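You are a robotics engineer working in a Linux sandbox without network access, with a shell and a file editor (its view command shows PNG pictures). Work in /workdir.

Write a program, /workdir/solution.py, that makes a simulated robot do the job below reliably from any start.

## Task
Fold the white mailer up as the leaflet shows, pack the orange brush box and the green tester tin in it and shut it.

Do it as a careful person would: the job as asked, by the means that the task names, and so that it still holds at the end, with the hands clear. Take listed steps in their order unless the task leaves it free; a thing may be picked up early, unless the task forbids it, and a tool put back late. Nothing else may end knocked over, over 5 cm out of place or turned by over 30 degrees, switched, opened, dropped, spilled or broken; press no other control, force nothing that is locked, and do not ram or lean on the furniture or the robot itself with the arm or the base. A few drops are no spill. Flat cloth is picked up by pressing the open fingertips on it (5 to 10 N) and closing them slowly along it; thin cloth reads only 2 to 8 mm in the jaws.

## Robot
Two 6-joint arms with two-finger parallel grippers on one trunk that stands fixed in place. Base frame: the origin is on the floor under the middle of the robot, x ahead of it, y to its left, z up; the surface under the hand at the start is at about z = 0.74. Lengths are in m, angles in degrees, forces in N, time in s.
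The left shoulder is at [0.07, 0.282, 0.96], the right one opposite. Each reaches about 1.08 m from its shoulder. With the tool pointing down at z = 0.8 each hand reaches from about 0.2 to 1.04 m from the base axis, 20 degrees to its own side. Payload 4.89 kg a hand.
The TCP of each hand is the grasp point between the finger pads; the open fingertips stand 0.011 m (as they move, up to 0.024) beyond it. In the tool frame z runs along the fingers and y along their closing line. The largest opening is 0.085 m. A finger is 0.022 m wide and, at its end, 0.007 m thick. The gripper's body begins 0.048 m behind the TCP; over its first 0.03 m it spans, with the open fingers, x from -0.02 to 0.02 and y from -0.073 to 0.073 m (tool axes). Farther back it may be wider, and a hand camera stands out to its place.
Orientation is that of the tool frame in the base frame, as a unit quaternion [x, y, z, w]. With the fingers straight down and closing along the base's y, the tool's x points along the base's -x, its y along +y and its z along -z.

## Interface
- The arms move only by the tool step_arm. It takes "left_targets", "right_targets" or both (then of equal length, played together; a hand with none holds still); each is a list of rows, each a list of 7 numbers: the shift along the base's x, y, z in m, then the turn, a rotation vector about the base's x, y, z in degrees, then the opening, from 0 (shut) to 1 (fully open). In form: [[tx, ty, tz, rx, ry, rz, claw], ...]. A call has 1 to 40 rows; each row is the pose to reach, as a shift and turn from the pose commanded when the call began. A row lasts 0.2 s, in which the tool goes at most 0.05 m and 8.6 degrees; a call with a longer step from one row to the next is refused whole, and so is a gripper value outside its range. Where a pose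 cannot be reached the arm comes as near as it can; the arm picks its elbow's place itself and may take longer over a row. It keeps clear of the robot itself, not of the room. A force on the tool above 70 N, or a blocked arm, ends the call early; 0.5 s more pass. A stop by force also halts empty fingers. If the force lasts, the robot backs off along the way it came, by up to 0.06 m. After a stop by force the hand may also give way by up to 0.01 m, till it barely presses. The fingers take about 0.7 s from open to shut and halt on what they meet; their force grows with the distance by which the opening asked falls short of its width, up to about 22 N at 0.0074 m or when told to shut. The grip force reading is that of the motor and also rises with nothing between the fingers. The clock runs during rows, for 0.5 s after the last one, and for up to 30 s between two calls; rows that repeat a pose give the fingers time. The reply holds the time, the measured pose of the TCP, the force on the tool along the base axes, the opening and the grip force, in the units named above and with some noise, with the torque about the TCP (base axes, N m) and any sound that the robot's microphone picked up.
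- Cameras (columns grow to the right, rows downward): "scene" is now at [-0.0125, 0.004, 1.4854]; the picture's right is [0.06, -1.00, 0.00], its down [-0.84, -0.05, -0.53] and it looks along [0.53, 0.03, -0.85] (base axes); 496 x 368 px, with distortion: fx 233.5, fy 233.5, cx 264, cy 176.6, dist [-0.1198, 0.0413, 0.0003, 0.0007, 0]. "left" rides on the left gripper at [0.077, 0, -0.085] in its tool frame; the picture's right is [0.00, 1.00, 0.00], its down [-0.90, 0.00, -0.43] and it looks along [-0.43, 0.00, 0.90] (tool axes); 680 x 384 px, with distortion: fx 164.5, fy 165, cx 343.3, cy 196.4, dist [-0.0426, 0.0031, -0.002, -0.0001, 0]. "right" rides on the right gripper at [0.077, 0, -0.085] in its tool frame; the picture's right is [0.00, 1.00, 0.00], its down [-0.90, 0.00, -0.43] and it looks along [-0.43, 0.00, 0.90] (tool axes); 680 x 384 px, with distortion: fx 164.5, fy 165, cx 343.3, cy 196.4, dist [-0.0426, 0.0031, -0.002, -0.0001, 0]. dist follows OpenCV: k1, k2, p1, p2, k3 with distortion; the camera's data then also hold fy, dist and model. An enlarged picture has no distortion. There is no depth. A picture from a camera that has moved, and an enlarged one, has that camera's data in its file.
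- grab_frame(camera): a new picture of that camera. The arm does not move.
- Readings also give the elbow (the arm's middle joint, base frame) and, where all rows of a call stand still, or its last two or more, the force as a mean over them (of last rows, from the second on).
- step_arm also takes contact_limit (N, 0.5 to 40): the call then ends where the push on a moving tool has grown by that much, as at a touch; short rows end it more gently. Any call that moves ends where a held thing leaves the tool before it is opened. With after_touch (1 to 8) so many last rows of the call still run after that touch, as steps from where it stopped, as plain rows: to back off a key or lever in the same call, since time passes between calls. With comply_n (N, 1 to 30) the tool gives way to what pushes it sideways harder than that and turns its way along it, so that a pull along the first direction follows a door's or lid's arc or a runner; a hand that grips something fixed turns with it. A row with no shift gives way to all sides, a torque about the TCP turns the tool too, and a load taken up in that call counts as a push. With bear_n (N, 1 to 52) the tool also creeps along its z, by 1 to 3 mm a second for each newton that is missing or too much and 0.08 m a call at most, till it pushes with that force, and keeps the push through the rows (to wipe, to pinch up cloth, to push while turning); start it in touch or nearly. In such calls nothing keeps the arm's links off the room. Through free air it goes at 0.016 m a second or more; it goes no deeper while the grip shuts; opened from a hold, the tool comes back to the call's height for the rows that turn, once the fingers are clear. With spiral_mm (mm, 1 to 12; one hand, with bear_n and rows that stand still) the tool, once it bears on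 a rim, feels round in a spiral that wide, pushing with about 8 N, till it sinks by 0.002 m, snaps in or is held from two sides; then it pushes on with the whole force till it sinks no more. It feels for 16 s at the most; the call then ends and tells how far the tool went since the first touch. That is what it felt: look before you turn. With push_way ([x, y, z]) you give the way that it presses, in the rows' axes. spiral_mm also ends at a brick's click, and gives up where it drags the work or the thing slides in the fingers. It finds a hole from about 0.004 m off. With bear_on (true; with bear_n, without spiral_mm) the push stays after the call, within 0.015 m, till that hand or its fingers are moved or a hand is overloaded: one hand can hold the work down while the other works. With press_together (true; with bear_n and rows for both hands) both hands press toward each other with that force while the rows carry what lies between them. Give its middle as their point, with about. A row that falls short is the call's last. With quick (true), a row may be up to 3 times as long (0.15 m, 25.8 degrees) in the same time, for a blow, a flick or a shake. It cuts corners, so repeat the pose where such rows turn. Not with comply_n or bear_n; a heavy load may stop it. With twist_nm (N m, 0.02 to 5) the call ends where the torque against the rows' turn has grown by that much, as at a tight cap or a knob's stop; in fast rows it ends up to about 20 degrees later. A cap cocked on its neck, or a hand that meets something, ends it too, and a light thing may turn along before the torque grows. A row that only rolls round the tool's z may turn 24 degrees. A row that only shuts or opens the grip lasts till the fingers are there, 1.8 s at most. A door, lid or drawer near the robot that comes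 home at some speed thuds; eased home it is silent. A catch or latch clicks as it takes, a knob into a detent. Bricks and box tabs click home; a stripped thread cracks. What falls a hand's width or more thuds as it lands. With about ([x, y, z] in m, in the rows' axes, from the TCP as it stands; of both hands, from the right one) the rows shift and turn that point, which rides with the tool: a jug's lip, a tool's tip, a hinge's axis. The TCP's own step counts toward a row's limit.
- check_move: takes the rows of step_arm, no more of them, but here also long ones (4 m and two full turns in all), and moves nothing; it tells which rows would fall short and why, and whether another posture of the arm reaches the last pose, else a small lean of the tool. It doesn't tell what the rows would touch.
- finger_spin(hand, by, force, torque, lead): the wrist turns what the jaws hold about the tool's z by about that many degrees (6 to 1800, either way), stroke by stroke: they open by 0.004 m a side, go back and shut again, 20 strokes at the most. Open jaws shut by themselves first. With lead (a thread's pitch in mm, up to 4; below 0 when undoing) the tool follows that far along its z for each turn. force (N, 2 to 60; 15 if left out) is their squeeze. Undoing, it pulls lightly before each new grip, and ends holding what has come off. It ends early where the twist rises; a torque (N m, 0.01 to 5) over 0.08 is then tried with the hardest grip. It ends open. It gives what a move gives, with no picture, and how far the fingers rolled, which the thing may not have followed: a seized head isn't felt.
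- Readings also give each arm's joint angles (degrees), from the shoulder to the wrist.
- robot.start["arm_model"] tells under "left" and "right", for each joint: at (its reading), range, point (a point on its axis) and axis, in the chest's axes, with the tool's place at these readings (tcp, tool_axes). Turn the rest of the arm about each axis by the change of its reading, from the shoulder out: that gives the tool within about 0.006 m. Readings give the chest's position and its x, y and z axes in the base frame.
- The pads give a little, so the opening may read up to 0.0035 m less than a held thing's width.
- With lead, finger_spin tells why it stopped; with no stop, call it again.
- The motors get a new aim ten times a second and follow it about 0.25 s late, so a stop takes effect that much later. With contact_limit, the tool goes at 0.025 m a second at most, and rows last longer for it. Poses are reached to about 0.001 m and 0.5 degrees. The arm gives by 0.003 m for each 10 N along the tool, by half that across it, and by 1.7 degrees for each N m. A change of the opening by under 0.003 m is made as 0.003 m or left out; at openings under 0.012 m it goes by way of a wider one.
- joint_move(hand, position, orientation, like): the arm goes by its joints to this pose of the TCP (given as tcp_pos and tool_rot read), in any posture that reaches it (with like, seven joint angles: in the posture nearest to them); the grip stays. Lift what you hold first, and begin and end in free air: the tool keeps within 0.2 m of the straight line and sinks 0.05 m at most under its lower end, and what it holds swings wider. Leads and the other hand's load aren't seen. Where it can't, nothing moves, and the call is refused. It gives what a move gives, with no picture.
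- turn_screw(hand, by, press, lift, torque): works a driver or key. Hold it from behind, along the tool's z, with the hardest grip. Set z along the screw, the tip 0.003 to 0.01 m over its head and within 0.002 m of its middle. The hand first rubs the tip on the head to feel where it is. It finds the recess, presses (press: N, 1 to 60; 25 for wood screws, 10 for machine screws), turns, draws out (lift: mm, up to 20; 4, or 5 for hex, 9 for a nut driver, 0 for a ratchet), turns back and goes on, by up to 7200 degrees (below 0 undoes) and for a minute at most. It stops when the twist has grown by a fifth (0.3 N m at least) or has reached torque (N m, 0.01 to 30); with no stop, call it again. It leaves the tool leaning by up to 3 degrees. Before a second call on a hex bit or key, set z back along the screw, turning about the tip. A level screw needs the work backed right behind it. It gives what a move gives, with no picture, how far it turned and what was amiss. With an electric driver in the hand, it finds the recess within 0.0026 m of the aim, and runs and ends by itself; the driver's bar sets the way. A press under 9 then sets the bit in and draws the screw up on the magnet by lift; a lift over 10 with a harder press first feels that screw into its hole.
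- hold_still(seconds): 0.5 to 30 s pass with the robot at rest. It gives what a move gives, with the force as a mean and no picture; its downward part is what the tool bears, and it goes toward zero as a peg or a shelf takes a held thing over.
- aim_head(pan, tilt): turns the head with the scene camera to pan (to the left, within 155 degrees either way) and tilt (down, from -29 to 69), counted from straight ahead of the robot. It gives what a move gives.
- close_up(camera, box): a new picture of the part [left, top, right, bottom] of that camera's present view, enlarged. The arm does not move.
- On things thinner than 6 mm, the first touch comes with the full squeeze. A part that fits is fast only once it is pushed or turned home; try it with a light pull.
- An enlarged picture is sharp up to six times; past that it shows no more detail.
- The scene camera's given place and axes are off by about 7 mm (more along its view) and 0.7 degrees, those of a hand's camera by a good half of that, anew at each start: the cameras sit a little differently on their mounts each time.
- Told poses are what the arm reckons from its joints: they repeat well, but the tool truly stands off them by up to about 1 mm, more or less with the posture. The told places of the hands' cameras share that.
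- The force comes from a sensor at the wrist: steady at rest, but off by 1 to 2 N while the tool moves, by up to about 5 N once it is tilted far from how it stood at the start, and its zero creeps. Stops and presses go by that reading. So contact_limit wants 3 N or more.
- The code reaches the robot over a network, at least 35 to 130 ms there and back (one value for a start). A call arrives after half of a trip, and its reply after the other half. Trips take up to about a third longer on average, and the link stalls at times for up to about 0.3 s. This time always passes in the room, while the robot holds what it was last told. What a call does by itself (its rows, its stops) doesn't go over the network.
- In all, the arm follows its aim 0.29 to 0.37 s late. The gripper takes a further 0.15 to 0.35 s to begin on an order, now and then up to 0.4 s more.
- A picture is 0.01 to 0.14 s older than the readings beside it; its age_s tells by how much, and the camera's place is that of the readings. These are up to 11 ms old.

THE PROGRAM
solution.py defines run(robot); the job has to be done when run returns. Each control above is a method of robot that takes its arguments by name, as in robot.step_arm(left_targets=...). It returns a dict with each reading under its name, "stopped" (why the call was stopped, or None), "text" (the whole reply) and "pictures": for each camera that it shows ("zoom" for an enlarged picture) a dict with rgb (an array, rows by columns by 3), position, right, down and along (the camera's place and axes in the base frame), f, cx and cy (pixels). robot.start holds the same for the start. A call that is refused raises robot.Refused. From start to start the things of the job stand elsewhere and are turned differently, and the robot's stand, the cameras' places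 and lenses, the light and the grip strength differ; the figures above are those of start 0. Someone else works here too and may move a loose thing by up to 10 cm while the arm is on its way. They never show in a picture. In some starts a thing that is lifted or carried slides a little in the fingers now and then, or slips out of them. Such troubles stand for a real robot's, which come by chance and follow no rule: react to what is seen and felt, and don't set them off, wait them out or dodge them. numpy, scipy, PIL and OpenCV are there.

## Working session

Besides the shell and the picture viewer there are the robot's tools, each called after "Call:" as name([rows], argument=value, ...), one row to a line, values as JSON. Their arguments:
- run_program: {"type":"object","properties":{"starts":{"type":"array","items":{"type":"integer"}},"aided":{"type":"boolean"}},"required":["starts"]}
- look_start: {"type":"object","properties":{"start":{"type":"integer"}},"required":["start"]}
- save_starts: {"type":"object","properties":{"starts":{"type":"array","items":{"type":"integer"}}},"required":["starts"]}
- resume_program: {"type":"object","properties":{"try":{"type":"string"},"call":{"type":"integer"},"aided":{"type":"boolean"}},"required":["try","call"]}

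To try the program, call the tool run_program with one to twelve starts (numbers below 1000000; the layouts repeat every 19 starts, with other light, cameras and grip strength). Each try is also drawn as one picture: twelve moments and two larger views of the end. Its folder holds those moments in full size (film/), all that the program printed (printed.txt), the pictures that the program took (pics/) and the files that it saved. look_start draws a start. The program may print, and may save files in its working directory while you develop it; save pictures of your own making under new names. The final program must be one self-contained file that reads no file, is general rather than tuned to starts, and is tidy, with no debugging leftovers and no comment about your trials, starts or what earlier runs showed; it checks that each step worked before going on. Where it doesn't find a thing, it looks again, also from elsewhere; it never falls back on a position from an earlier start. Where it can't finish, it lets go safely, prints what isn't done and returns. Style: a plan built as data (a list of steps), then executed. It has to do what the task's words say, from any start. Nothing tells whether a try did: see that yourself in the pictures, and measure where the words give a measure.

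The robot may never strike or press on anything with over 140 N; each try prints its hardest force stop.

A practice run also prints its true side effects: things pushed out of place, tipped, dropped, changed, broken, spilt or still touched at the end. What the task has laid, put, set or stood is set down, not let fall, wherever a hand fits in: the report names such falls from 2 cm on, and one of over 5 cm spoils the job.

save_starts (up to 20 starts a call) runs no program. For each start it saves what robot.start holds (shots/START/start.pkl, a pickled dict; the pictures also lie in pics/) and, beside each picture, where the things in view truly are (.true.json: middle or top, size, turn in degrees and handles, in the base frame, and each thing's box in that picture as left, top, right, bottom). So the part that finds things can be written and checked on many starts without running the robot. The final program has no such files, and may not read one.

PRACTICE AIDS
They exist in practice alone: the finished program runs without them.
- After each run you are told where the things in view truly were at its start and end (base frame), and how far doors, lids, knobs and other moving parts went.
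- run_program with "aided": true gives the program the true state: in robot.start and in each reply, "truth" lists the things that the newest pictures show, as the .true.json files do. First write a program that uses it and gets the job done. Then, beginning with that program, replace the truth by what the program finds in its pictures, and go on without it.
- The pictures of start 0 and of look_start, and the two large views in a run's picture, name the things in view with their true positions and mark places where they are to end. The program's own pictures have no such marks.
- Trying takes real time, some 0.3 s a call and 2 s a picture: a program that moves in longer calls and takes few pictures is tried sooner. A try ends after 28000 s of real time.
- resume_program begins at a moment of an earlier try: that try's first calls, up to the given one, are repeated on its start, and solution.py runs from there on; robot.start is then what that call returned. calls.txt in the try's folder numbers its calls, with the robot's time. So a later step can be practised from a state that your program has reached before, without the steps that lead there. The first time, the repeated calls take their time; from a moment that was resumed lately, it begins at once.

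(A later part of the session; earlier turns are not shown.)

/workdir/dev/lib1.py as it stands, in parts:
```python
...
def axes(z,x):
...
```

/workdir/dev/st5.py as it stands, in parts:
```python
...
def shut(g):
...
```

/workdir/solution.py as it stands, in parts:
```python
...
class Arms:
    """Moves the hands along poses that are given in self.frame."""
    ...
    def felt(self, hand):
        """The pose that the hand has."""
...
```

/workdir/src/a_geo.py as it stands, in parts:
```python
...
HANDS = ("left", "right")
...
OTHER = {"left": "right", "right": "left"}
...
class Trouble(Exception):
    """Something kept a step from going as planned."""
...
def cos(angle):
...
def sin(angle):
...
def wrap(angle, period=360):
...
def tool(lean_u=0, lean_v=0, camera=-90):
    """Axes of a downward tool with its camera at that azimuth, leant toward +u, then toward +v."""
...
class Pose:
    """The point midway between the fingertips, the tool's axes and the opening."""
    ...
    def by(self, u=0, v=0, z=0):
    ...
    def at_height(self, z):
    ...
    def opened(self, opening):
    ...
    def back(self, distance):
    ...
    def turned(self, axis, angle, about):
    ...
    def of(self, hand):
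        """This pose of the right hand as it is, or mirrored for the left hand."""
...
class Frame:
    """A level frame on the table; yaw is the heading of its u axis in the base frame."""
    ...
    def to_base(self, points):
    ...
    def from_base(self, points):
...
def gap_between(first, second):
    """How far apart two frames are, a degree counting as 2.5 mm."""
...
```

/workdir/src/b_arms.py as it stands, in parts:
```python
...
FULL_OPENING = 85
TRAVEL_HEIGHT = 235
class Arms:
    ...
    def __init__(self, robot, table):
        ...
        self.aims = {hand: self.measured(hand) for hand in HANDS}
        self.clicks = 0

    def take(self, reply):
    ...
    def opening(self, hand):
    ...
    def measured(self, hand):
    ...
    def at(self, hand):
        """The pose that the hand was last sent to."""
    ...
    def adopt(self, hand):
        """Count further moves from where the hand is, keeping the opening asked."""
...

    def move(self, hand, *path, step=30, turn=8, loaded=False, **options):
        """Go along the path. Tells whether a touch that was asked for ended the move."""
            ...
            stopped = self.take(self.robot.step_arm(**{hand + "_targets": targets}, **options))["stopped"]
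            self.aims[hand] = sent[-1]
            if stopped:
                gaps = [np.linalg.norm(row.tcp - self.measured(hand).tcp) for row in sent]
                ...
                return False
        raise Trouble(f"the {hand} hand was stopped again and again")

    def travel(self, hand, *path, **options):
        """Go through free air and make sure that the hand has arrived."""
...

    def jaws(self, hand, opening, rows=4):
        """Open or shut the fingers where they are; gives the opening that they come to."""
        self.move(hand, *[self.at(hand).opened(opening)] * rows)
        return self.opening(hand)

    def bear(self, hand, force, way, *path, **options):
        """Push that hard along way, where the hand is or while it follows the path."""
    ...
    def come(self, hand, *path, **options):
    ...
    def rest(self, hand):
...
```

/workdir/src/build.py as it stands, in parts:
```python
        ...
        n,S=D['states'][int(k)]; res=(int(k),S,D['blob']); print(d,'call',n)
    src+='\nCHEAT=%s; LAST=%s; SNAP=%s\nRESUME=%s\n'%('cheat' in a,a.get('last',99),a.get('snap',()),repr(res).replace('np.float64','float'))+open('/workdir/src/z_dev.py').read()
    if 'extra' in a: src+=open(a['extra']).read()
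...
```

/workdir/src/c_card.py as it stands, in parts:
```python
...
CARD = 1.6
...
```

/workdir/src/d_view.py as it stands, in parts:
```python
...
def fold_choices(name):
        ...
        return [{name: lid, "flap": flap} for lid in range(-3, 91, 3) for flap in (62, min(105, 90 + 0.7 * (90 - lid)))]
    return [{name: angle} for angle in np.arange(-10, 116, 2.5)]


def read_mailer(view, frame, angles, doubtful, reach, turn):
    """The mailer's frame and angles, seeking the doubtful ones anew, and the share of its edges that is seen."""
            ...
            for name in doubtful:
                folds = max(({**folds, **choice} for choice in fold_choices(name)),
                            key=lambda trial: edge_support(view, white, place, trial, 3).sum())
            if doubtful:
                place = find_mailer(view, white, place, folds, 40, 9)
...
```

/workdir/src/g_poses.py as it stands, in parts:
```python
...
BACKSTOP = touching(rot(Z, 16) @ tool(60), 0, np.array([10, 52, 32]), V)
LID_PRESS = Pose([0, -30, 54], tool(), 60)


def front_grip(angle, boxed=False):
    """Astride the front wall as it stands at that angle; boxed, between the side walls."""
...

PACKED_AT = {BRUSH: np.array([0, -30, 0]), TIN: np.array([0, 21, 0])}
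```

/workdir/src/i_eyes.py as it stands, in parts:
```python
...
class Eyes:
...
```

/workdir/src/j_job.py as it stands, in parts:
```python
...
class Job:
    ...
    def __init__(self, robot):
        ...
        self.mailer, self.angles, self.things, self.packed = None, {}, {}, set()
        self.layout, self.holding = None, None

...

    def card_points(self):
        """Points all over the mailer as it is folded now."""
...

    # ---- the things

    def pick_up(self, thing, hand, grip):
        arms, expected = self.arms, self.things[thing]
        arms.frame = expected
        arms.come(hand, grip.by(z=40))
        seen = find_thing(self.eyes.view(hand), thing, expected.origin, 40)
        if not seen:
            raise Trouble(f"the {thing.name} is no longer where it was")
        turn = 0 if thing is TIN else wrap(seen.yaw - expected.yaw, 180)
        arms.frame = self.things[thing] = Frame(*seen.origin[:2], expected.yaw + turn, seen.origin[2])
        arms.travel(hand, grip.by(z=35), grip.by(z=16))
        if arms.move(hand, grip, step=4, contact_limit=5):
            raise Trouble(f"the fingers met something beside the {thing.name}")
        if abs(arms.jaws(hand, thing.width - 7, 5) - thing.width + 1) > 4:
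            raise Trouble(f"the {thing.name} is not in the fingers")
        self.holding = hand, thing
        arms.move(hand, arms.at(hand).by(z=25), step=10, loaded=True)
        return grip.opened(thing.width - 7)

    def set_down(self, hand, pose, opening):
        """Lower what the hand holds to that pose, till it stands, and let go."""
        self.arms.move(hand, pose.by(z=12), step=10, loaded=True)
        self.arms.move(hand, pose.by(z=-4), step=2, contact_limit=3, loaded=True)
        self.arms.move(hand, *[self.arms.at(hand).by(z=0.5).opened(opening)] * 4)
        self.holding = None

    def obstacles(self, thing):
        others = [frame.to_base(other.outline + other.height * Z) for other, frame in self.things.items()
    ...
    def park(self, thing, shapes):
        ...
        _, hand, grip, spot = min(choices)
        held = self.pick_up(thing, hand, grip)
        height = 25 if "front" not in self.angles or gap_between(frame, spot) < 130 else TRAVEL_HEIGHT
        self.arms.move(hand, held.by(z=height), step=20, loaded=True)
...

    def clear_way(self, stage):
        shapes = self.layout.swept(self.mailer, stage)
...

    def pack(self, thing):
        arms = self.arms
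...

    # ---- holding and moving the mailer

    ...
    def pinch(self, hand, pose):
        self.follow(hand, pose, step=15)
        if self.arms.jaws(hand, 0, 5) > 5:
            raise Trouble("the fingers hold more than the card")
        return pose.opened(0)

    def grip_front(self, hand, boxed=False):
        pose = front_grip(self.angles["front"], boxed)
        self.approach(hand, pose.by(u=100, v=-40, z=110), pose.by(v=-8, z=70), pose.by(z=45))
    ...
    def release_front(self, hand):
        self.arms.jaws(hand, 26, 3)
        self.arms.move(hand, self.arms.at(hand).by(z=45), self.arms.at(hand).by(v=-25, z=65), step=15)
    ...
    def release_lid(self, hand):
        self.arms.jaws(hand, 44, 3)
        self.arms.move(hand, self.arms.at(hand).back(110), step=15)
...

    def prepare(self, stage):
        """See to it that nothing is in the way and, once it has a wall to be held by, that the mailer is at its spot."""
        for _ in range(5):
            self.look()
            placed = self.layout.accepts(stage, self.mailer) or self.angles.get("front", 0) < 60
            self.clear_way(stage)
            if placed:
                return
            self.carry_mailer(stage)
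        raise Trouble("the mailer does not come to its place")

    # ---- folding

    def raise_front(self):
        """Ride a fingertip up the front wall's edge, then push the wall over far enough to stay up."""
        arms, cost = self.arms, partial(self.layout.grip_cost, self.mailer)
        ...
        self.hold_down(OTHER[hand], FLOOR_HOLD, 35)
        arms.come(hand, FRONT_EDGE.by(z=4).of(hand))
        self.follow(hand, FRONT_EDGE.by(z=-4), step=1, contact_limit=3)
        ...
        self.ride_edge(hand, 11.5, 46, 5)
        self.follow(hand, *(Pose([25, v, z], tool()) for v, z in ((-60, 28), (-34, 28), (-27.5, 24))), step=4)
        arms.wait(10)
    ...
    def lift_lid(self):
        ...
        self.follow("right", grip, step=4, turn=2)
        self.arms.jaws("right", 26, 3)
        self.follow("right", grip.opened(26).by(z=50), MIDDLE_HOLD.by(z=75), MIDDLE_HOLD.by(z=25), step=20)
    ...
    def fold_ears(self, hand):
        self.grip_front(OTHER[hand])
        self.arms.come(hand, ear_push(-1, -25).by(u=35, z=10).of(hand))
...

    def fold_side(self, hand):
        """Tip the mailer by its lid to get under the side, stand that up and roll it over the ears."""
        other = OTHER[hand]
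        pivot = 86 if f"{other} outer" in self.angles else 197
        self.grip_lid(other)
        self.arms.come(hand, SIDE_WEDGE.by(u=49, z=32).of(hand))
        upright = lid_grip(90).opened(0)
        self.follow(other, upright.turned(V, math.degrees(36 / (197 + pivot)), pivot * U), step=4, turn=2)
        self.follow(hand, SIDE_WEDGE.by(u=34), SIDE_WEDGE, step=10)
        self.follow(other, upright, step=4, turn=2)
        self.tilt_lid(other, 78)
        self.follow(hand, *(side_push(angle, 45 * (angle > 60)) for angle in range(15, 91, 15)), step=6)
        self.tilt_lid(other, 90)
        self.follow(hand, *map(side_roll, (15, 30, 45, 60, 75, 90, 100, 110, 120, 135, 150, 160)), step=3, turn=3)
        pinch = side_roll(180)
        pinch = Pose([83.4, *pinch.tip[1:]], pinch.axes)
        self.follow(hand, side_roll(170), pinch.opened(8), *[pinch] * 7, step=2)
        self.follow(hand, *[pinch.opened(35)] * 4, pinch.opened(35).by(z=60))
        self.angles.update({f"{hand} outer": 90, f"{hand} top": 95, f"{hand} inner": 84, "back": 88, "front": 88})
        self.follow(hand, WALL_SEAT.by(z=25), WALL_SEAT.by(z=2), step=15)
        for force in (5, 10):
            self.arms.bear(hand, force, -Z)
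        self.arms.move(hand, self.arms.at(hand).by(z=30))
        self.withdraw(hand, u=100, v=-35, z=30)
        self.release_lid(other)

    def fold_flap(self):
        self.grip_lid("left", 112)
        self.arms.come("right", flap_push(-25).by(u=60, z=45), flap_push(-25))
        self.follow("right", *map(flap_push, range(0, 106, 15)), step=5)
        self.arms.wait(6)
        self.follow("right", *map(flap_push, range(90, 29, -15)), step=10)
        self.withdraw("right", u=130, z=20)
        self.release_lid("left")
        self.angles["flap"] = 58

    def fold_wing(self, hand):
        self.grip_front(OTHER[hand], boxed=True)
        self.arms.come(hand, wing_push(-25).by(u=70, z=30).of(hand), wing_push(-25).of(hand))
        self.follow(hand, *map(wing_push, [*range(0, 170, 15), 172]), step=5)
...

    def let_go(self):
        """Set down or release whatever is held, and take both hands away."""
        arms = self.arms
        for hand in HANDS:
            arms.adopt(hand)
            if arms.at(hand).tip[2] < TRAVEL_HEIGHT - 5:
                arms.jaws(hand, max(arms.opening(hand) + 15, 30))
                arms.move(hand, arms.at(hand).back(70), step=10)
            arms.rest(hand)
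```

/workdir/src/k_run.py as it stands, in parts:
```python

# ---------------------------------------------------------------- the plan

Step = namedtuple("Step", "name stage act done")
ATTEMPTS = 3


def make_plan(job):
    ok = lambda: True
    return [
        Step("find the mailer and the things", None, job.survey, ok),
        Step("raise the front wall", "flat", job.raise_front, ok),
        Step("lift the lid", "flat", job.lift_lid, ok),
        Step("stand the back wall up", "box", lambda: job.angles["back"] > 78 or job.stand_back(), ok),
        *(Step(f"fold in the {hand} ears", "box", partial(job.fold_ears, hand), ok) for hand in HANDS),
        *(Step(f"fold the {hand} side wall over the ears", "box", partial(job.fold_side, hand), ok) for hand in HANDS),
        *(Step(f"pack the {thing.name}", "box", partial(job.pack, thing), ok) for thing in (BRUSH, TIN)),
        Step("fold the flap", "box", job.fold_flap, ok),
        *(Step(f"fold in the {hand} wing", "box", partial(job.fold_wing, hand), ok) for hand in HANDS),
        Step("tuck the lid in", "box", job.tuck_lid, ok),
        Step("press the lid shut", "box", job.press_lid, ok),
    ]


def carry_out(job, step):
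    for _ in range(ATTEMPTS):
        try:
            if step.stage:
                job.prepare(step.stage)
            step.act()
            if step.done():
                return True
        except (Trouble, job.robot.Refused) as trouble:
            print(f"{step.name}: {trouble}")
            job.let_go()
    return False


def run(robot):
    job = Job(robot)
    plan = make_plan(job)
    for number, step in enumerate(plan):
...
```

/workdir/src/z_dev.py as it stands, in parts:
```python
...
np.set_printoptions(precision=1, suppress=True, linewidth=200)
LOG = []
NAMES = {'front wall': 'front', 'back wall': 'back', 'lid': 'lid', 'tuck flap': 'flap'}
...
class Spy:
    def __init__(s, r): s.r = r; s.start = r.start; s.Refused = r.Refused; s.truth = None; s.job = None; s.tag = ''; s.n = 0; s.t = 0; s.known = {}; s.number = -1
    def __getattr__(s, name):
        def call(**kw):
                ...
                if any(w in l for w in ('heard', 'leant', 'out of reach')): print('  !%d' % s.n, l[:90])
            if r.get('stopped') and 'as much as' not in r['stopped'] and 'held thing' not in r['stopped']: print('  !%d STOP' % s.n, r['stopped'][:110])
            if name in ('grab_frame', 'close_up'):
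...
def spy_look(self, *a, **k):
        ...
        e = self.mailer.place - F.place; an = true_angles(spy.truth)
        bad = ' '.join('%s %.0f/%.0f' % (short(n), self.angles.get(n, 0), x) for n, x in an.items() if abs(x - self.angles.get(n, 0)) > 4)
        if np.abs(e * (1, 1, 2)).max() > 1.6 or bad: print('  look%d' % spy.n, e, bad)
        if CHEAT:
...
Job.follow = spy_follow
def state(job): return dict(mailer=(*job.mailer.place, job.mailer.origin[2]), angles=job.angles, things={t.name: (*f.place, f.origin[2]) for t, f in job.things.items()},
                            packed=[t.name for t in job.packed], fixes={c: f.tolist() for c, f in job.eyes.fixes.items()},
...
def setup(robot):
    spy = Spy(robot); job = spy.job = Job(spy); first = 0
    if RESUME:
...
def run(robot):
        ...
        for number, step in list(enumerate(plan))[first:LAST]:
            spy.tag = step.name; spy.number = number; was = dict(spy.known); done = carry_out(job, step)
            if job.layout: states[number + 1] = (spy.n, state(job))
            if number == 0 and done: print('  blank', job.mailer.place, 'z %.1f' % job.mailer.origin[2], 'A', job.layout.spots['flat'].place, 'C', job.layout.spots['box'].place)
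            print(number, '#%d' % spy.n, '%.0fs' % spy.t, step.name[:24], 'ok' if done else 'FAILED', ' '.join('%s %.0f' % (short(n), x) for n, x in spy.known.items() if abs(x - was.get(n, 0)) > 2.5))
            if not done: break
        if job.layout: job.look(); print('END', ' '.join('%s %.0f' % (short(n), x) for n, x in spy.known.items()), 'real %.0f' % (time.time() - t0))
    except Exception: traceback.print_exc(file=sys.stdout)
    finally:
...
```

```bash
cd /workdir/src; cp j_job.py /tmp/j_old.py; python3 - <<'EOF'
s=open('b_arms.py').read()
s=s.replace("""        self.clicks = 0
""","""        self.loads, self.clicks = {}, 0
""")
s=s.replace("def move(self, hand, *path, step=30, turn=8, loaded=False, **options):","def move(self, hand, *path, step=30, turn=8, **options):")
old=s[s.index("            self.aims[hand] = sent[-1]\n"):s.index("        raise Trouble(f\"the {hand} hand was stopped again and again\")")]
new='''            done = int(np.argmin([np.linalg.norm(row.tcp - self.measured(hand).tcp) for row in sent])) if stopped else len(sent)
            self.aims[hand] = sent[min(done, len(sent) - 1)]
            if stopped or "bear_n" in options:
                self.adopt(hand)
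            self.check_loads()
            if stopped and "as much as was asked" in stopped:
                return True
            if stopped and "held thing" not in stopped:
                raise Trouble(f"the {hand} hand was stopped: {stopped}")
            rows = rows[done:]
            if not rows:
                return False
'''
s=s.replace(old,new)
s=s.replace('''    def travel(self''','''    def check_loads(self):
        for hand, least in list(self.loads.items()):
            if self.opening(hand) < least:
                del self.loads[hand]
                raise Trouble(f"the {hand} hand has lost what it held")

    def travel(self''')
s=s.replace('''    def jaws(self, hand, opening, rows=4):
        """Open or shut the fingers where they are; gives the opening that they come to."""
        self.move(hand, *[self.at(hand).opened(opening)] * rows)
        return self.opening(hand)
''','''    def grasp(self, hand, opening, least, most):
        """Shut the fingers toward that opening on what must keep them between least and most apart."""
        self.move(hand, *[self.at(hand).opened(opening)] * 5)
        self.loads[hand] = least
        if not least < self.opening(hand) < most:
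            raise Trouble(f"the {hand} hand does not hold what it should")

    def release(self, hand, opening):
        self.loads.pop(hand, None)
        self.move(hand, *[self.at(hand).opened(opening)] * 4)
''')
open('b_arms.py','w').write(s)

s=open('d_view.py').read()
s=s.replace("for angle in np.arange(-10, 116, 2.5)]","""for angle in np.arange(-10, 76 if name == "flap" else 106, 2.5)]""")
open('d_view.py','w').write(s)

s=open('g_poses.py').read()
s=s.replace("LID_PRESS = Pose([0, -30, 54], tool(), 60)","""LID_PRESS = Pose([0, -30, 54], tool(), 60)
BEHIND_BRUSH = Pose([0, 28, 9], tool(0, -20), 50)
LOOK_INSIDE = Pose([0, -30, 95], tool(0, 0, 0), 40)
LOOK_AT_LID = Pose([150, 45, 110], tool(35), FULL_OPENING)""")
s=s.replace("""

PACKED_AT = {BRUSH: np.array([0, -30, 0]), TIN: np.array([0, 21, 0])}
""","")
open('g_poses.py','w').write(s)

s=open('j_job.py').read()
def swap(a,b,new):
    global s
    i=s.index(a); j=s.index(b,i) if b else len(s); s=s[:i]+new+s[j:]
s=s.replace("self.layout, self.holding = None, None","self.layout = None")
swap("    def card_points","    # ---- the things",'''    def card_points(self, unfolded=()):
        """Points all over the mailer as it is folded now, or with these panels laid open."""
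        turns, shifts = fold({**self.angles, **dict.fromkeys(unfolded, 0)})
        flat = np.array([[u, v, 0] for u in range(-195, 196, 15) for v in range(-105, 260, 15)])
        owner = np.concatenate([panel_at(flat), RIM_PANEL])
        points = np.einsum("nij,nj->ni", turns[owner], np.vstack([flat, RIM_POINTS])) + shifts[owner]
        return self.mailer.to_base(points[owner >= 0])

    def look(self, *doubtful):
        """Bring the mailer's place and folds up to date; gives how far it has moved."""
        before, seen = self.mailer, 1
        for _ in range(4):
            margin, reach, turn = (40, 110, 30) if seen > 0.55 else (400, 320, 180)
            view = self.eyes.zoom(np.vstack([self.card_points(), self.card_points(doubtful)]), margin)
            frame, angles, seen = read_mailer(view, self.mailer, self.angles, doubtful, reach, turn)
            if seen > 0.55:
                settled = margin == 40 and gap_between(self.mailer, frame) < 20
                self.mailer, self.angles, self.arms.frame = frame, angles, frame
                if settled:
                    return gap_between(before, frame)
        raise Trouble("the mailer does not look as it should")

    def view_from(self, hand, pose):
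        self.arms.come(hand, pose.of(hand))
        view = self.eyes.view(hand)
        self.arms.rest(hand)
        return view

    # ---- checking

    def is_folded(self, wanted):
        """Whether these panels stand at least at these angles."""
        self.look(*wanted)
        return all(self.angles[name] >= least for name, least in wanted.items())

    def is_locked(self, hand):
        return self.is_folded({f"{hand} outer": 84}) and self.angles[f"{hand} inner"] > 80

    def is_packed(self, thing):
        self.look()
        frame = find_thing(self.view_from("right", LOOK_INSIDE), thing, self.mailer.to_base(CARD * Z), 75)
        self.packed.discard(thing)
        if not frame or (np.abs(self.mailer.from_base(frame.origin)[:2]) > (70, 45)).any():
            return False
        self.things[thing] = frame
        self.packed.add(thing)
        v = self.mailer.from_base(frame.to_base(thing.outline))[:, 1]
        return v.max() < -7 if thing is BRUSH else v.min() > -35

    def is_shut(self, least):
        """From the head, a lid that has sprung up looks much like a shut one, so a hand looks from the side."""
        self.look("lid")
        view = self.view_from("right", LOOK_AT_LID)
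        self.angles = seek_fold(view, whiteness(view, self.mailer.origin), self.mailer, self.angles, "lid")
        return self.angles["lid"] >= least

''')
swap("    def pick_up","    def obstacles",'''    def pick_up(self, thing, hand, grip):
        arms, expected = self.arms, self.things[thing]
        arms.frame = expected
        arms.come(hand, grip.by(z=40))
        seen = find_thing(self.eyes.view(hand), thing, expected.origin, 40)
        if not seen:
            raise Trouble(f"the {thing.name} is no longer where it was")
        turn = 0 if thing is TIN else wrap(seen.yaw - expected.yaw, 180)
        arms.frame = self.things[thing] = Frame(*seen.origin[:2], expected.yaw + turn, seen.origin[2])
        arms.travel(hand, grip.by(z=35), grip.by(z=16))
        if arms.move(hand, grip, step=4, contact_limit=5):
            raise Trouble(f"the fingers met something beside the {thing.name}")
        arms.grasp(hand, thing.width - 7, thing.width - 5, thing.width + 3)
        arms.move(hand, arms.at(hand).by(z=25), step=10)
        return grip.opened(thing.width - 7)

    def set_down(self, hand, pose, opening):
        """Lower what the hand holds to that pose, till it stands, and let go."""
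        self.arms.move(hand, pose.by(z=14), step=10)
        self.arms.move(hand, pose.by(z=-4), step=2, contact_limit=3)
        self.arms.release(hand, opening)

''')
swap("        held = self.pick_up(thing, hand, grip)\n        height","    def clear_way",'''        card = self.card_points()
        way = np.linspace(frame.origin, spot.origin, 20)
        crossed = np.linalg.norm((card[:, None] - way)[..., :2], axis=-1).min(1) < thing.length / 2 + 25
        held = self.pick_up(thing, hand, grip)
        lifted = held.by(z=25 + (card[crossed, 2] - frame.origin[2]).max(initial=0))
        self.arms.move(hand, lifted, step=20)
        self.arms.frame = self.things[thing] = spot
        self.arms.move(hand, lifted, step=15, turn=5)
        self.set_down(hand, held, thing.width + 22)
        self.arms.rest(hand)

''')
swap("    def pack(self","    # ---- holding and",'''    def put_in(self, thing, v, opening):
        """Lay the thing on the mailer's floor at that v."""
        arms = self.arms
        frame = self.things[thing] = self.things[thing] if thing in self.packed else self.find(thing)
        choices = [(*self.layout.best_grip(thing, frame, hand, self.obstacles(thing)), hand) for hand in HANDS]
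        _, grip, hand = min(choices, key=lambda choice: choice[0])
        held = self.pick_up(thing, hand, grip)
        self.look()
        lifted, laid = arms.at(hand), thing_grip(thing).of(hand).opened(held.opening).by(v=v, z=CARD)
        if thing not in self.packed:
            side = math.copysign(1, lifted.tip[0])
            beside = laid.by(u=side * (110 + thing.length / 2), v=-8)
            arms.move(hand, lifted.by(u=side * max(0, 190 - side * lifted.tip[0])), beside.by(u=side * 25, z=28), step=20, turn=6)
            arms.move(hand, beside.by(z=66), laid.by(v=-8, z=66), step=15)
        arms.move(hand, laid.by(z=55), step=10)
        carried = self.mailer.to_base([0, v, CARD + 55])
        seen = find_thing(self.eyes.view(hand), thing, carried, 25)
        if seen:
            laid = laid.by(*self.mailer.axes.T @ (carried - seen.origin) * (1, thing is TIN, 0))
        arms.move(hand, laid.by(z=55), step=10)
        self.set_down(hand, laid, opening)
        self.packed.add(thing)
        arms.move(hand, arms.at(hand).by(v=-5, z=50), arms.at(hand).by(v=-35, z=90), step=15)
        arms.rest(hand)

    def pack_brush(self):
        """The fingers fit in only around the middle, so the brush box is laid there and pushed forward."""
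        if BRUSH not in self.packed or self.mailer.from_base(self.things[BRUSH].to_base(BRUSH.outline))[:, 1].max() > 14:
            self.put_in(BRUSH, -11, 40)
        self.approach("right", BEHIND_BRUSH.by(v=-60, z=90))
        self.follow("right", BEHIND_BRUSH.by(v=-10, z=60), BEHIND_BRUSH.by(z=16), step=15)
        if self.follow("right", BEHIND_BRUSH, step=4, contact_limit=4):
            raise Trouble("the fingers do not get behind the brush box")
        self.follow("right", BEHIND_BRUSH.by(v=-25), step=3)
        self.follow("right", BEHIND_BRUSH.by(v=-18), BEHIND_BRUSH.by(v=-45, z=90), step=15)
        self.arms.rest("right")

    def pack_tin(self):
        self.put_in(TIN, 20, 66)

''')
s=s.replace('''        if self.arms.jaws(hand, 0, 5) > 5:
            raise Trouble("the fingers hold more than the card")
''','''        self.arms.grasp(hand, 0, CARD / 2, 3 * CARD)
''')
s=s.replace("self.arms.jaws(hand, 26, 3)","self.arms.release(hand, 26)").replace("self.arms.jaws(hand, 44, 3)","self.arms.release(hand, 44)").replace('self.arms.jaws("right", 26, 3)','self.arms.release("right", 26)')
s=s.replace("""    def grip_front(self, hand, boxed=False):
""","""    def grip_front(self, hand):
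        boxed = self.angles.get(f"{hand} outer", 0) > 80
""").replace("self.grip_front(OTHER[hand], boxed=True)","self.grip_front(OTHER[hand])")
swap("    def prepare","    # ---- folding",'''    def prepare(self, stage):
        """See to it that nothing is in the way and, while it has a wall to be held by, that the mailer is at its spot."""
        for _ in range(5):
            self.look()
            if not stage:
                return
            fixed = self.angles.get("front", 0) < 60 or self.angles.get("lid", 0) > 20
            placed = self.layout.accepts(stage, self.mailer) or fixed
            self.clear_way(stage)
            if placed:
                return
            self.carry_mailer(stage)
        raise Trouble("the mailer does not come to its place")

''')
swap('''        arms.come(hand, FRONT_EDGE.by(z=4).of(hand))''','''        self.follow(hand, *(Pose([25, v, z]''','''        angle = self.angles.get("front", 0)
        arms.come(hand, FRONT_EDGE.by(v=-3, z=12).of(hand))
        if angle < 8:
            self.follow(hand, FRONT_EDGE.by(z=4), step=8)
            self.follow(hand, FRONT_EDGE.by(z=-4), step=1, contact_limit=3)
            arms.bear(hand, 4, V, *[arms.at(hand).by(z=0.3)] * 7)
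            arms.bear(hand, 11, V)
            self.ride_edge(hand, 0, 30, 11)
            arms.move(hand, arms.at(hand).by(v=-14))
            self.follow(hand, FRONT_EDGE.by(v=-3, z=12), step=8)
            angle = 11.5
        self.follow(hand, FRONT_EDGE.by(v=52 - 53 * cos(angle), z=np.clip(53 * sin(angle) - 9, 1.5, 28)), step=8)
        if angle < 40:
            arms.bear(hand, 4, V)
            self.ride_edge(hand, angle, 46, 5)
''')
swap("    def fold_side","    def fold_flap",'''    def fold_side(self, hand):
        """Stand the side up, roll its inner wall over the ears and press its two tabs home."""
        arms, other, clicks = self.arms, OTHER[hand], self.arms.clicks
        self.grip_lid(other)
        if self.angles.get(f"{hand} inner", 0) < 40:
            self.raise_side(hand)
            self.follow(hand, *map(side_roll, range(15, 91, 15)), step=3, turn=3)
        else:
            arms.come(hand, side_roll(90).by(u=50, z=40).of(hand))
            self.follow(hand, side_roll(90).by(u=50, z=-4), side_roll(90).by(u=15, z=-4), side_roll(90), step=5)
        self.follow(hand, *map(side_roll, (100, 110, 120, 135, 150, 160)), step=3, turn=3)
        pinch = side_roll(180)
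        pinch = Pose([83.4, *pinch.tip[1:]], pinch.axes)
        self.follow(hand, side_roll(170), pinch.opened(8), *[pinch] * 7, step=2)
        self.follow(hand, *[pinch.opened(35)] * 4, pinch.opened(35).by(z=60))
        self.angles.update({f"{hand} outer": 90, f"{hand} top": 90, f"{hand} inner": 90, "back": 89, "front": 89})
        if arms.clicks < clicks + 2:
            self.follow(hand, WALL_SEAT.by(z=25), WALL_SEAT.by(z=2), step=15)
        for force in (5, 10, 15):
            if arms.clicks < clicks + 2:
                arms.bear(hand, force, -Z)
        arms.move(hand, arms.at(hand).at_height(90))
        self.withdraw(hand, u=100, v=-35, z=30)
        self.release_lid(other)

    def raise_side(self, hand):
        """Tip the mailer by its lid to get a finger under the side, and stand that up."""
        other = OTHER[hand]
        pivot = 86 if self.angles.get(f"{other} outer", 0) > 80 else 197
        self.arms.come(hand, SIDE_WEDGE.by(u=49, z=32).of(hand))
        upright = lid_grip(90).opened(0)
        self.follow(other, upright.turned(V, math.degrees(36 / (197 + pivot)), pivot * U), step=4, turn=2)
        self.follow(hand, SIDE_WEDGE.by(u=34), SIDE_WEDGE, step=10)
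        self.follow(other, upright, step=4, turn=2)
        self.tilt_lid(other, 78)
        self.follow(hand, *(side_push(angle, 45 * (angle > 60)) for angle in range(15, 91, 15)), step=6)
        self.tilt_lid(other, 90)

''')
swap("    def let_go",None,'''    def let_go(self):
        """Set down or release whatever is held, and take both hands away."""
        arms = self.arms
        loads, arms.loads = arms.loads, {}
        for hand in HANDS:
            arms.adopt(hand)
        for hand in sorted(HANDS, key=lambda hand: hand in loads):
            if hand in loads and arms.opening(hand) > 15:
                arms.move(hand, arms.at(hand).at_height(4), step=4, contact_limit=3)
            if hand in loads:
                arms.release(hand, min(FULL_OPENING, arms.opening(hand) + 14))
            if arms.at(hand).tip[2] < TRAVEL_HEIGHT - 5:
                arms.move(hand, arms.at(hand).back(90), step=10)
            arms.rest(hand)
''')
open('j_job.py','w').write(s)

s=open('d_view.py').read()
s=s.replace('''def read_mailer(''','''def seek_fold(view, white, frame, angles, name):
    return max(({**angles, **choice} for choice in fold_choices(name)),
               key=lambda trial: edge_support(view, white, frame, trial, 3).sum())


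def read_mailer(''')
s=s.replace('''                folds = max(({**folds, **choice} for choice in fold_choices(name)),
                            key=lambda trial: edge_support(view, white, place, trial, 3).sum())
''','''                folds = seek_fold(view, white, place, folds, name)
''')
open('d_view.py','w').write(s)

open('k_run.py','w').write('''

# ---------------------------------------------------------------- the plan

Step = namedtuple("Step", "name stage act done")
ATTEMPTS = 4


def make_plan(job):
    """The steps in the leaflet's order. Stage tells at which spot the mailer has to be, if any."""
    def folded(wanted):
        return partial(job.is_folded, wanted)

    return [
        Step("find the mailer and the things", None, job.survey, lambda: job.layout is not None),
        Step("raise the front wall", "flat", job.raise_front, folded({"front": 72})),
        Step("lift the lid", "flat", job.lift_lid, folded({"back": 35})),
        Step("stand the back wall up", "box", job.stand_back, folded({"back": 74})),
        *(Step(f"fold in the {hand} ears", "box", partial(job.fold_ears, hand),
               folded({f"{hand} front ear": 72, f"{hand} back ear": 72})) for hand in HANDS),
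        *(Step(f"fold the {hand} side wall over the ears", "box", partial(job.fold_side, hand),
               partial(job.is_locked, hand)) for hand in HANDS),
        Step("pack the brush box", None, job.pack_brush, partial(job.is_packed, BRUSH)),
        Step("pack the tester tin", None, job.pack_tin, partial(job.is_packed, TIN)),
        Step("fold the flap", "box", job.fold_flap, folded({"flap": 45})),
        *(Step(f"fold in the {hand} wing", "box", partial(job.fold_wing, hand), folded({f"{hand} wing": 87}))
          for hand in HANDS),
        Step("tuck the lid in", "box", job.tuck_lid, partial(job.is_shut, 78)),
        Step("press the lid shut", None, job.press_lid, partial(job.is_shut, 86)),
    ]


def attempt(job, name, action):
    """Gives what the action gives; where it runs into trouble, the hands are freed."""
    try:
        return action()
    except (Trouble, job.robot.Refused) as trouble:
        print(f"{name}: {trouble}")
    for _ in range(3):
        try:
            return job.let_go()
        except (Trouble, job.robot.Refused) as trouble:
            print(f"letting go: {trouble}")


def carry_out(job, step):
    def act():
        if job.layout:
            job.prepare(step.stage)
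        step.act()

    for _ in range(ATTEMPTS):
        attempt(job, step.name, act)
        if attempt(job, step.name, step.done):
            return True
    return False


def run(robot):
    job = Job(robot)
    plan = make_plan(job)
    for number, step in enumerate(plan):
        if not carry_out(job, step):
            print("Not done:", "; ".join(step.name for step in plan[number:]))
            return
    print("The mailer is folded, packed and shut.")
''')
EOF
grep -n "jaws\|loaded\|holding\|PACKED_AT" [a-k]_*.py; sed -n '/def move/,/def travel/p' b_arms.py
```

```text
j_job.py:252:    # ---- holding and moving the mailer
    def move(self, hand, *path, step=30, turn=8, **options):
        """Go along the path. Tells whether a touch that was asked for ended the move."""
        rows = self.rows(hand, path, step, turn)
        for _ in range(len(rows) // 20 + 5):
            targets = self.targets(hand, rows[:40])
            while max(np.linalg.norm(target[3:6]) for target in targets) > 150:
                targets.pop()
            sent = rows[:len(targets)]
            stopped = self.take(self.robot.step_arm(**{hand + "_targets": targets}, **options))["stopped"]
            done = int(np.argmin([np.linalg.norm(row.tcp - self.measured(hand).tcp) for row in sent])) if stopped else len(sent)
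            self.aims[hand] = sent[min(done, len(sent) - 1)]
            if stopped or "bear_n" in options:
                self.adopt(hand)
            self.check_loads()
            if stopped and "as much as was asked" in stopped:
                return True
            if stopped and "held thing" not in stopped:
                raise Trouble(f"the {hand} hand was stopped: {stopped}")
            rows = rows[done:]
            if not rows:
                return False
        raise Trouble(f"the {hand} hand was stopped again and again")

    def check_loads(self):
        for hand, least in list(self.loads.items()):
            if self.opening(hand) < least:
                del self.loads[hand]
                raise Trouble(f"the {hand} hand has lost what it held")

    def travel(self, hand, *path, **options):
```

```bash
cd /workdir/src; python3 - <<'EOF'
s=open('j_job.py').read()
old=s[s.index("        held = self.pick_up(thing, hand, grip)\n        self.look()"):s.index("        arms.move(hand, laid.by(z=55), step=10)\n        carried")]
new='''        held = self.pick_up(thing, hand, grip)
        arms.frame = self.mailer
        lifted, laid = arms.at(hand), thing_grip(thing).of(hand).opened(held.opening).by(v=v, z=CARD)
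        if thing not in self.packed:
            side = math.copysign(1, lifted.tip[0])
            beside = laid.by(u=side * (110 + thing.length / 2), v=-8)
            arms.move(hand, lifted.by(u=side * max(0, 190 - side * lifted.tip[0])), beside.by(u=side * 45, z=25), step=20, turn=6)
            self.look()
            arms.move(hand, beside.by(u=side * 20, z=25), beside.by(z=66), laid.by(v=-8, z=66), step=15)
'''
s=s.replace(old,new)
open('j_job.py','w').write(s)

s=open('z_dev.py').read()
s=s.replace("LOG = []","""LOG = []; _print = print; OUT = open('log.txt', 'w')
def print(*a, **k): _print(*a, file=OUT, flush=True)""")
s=s.replace("""if r.get('stopped') and 'as much as' not in r['stopped'] and 'held thing' not in r['stopped']: print('  !%d STOP' % s.n, r['stopped'][:110])""",
"""if r.get('stopped') and 'as much as' not in r['stopped']: print('  !%d STOP' % s.n, r['stopped'][:70], [f.name for f in traceback.extract_stack()[-5:-1]])
            if name == 'step_arm' and s.job:
                for h in HANDS: s.peak = max(s.peak, (round(float(np.linalg.norm(r[h + '_force']))), s.n)) if 'bear_n' not in kw and h + '_targets' in kw else s.peak""")
s=s.replace("s.number = -1","s.number = -1; s.peak = (0, 0)")
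s=s.replace("""        if np.abs(e * (1, 1, 2)).max() > 1.6 or bad: print('  look%d' % spy.n, e, bad)""","""        if np.abs(e * (1, 1, 2)).max() > 1.8 or bad or a or moved > 5: print('  look%d' % spy.n, e, 'moved %.0f' % moved, bad, '|', ' '.join('%s %.0f/%s' % (short(n), self.angles[n], an.get(n)) for n in a))""")
s=s.replace("if abs(x - self.angles.get(n, 0)) > 4)","if abs(x - self.angles.get(n, 0)) > 7)")
s=s.replace("def state(job):","""_find = find_thing
def find_thing(view, thing, around, reach):
    f = _find(view, thing, around, reach); t = [t for t in SPY[0].truth or [] if t['name'] == thing.name]
    e = f and t and np.array([*(f.origin - np.array(t[0]['centre']) * 1000 + [0, 0, thing.height / 2]), 0 if thing is TIN else wrap(f.yaw - t[0]['yaw'], 180)])
    if not f or (t and np.abs(e).max() > 3.5): print('  find%d' % SPY[0].n, thing.name[:5], sys._getframe(1).f_code.co_name, e if f else ('NONE', t and t[0]['centre']))
    return f
_shut = Job.is_shut
def spy_shut(self, least):
    r = _shut(self, least); print('  shut', self.angles['lid'], self.angles['flap'], '/', self.robot.known.get('lid'), self.robot.known.get('flap')); return r
Job.is_shut = spy_shut
_packed = Job.is_packed
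def spy_packed(self, thing):
    r = _packed(self, thing); print('  packed', r, self.mailer.from_base(self.things[thing].origin), 'yaw %.0f' % wrap(self.things[thing].yaw - self.mailer.yaw, 180)); return r
Job.is_packed = spy_packed
_release = Arms.release
def spy_release(self, hand, opening):
    if self.opening(hand) > 15: print('  set down', self.felt(hand).tip, np.array(self.reading[hand + '_force']))
    _release(self, hand, opening)
Arms.release = spy_release
SPY = []
def state(job):""")
s=s.replace("spy = Spy(robot); job","spy = Spy(robot); SPY.append(spy); job")
s=s.replace("'ok' if done else 'FAILED',","'ok' if done else 'FAILED', 'F%d@%d' % spy.peak,").replace("spy.number = number;","spy.number = number; spy.peak = (0, 0);")
s=s.replace("    except Exception: traceback.print_exc(file=sys.stdout)","        _print('last step', number, done)\n    except Exception: traceback.print_exc(file=OUT); _print('EXCEPTION')")
s=s.replace("if job.layout: job.look(); print('END'","if job.layout: job.eyes.view('scene'); print('END'")
open('z_dev.py','w').write(s)
EOF
./build.py; python3 -m pyflakes ../solution.py 2>&1 | head
```

```text
1804 lines
python3.13: No module named pyflakes
```

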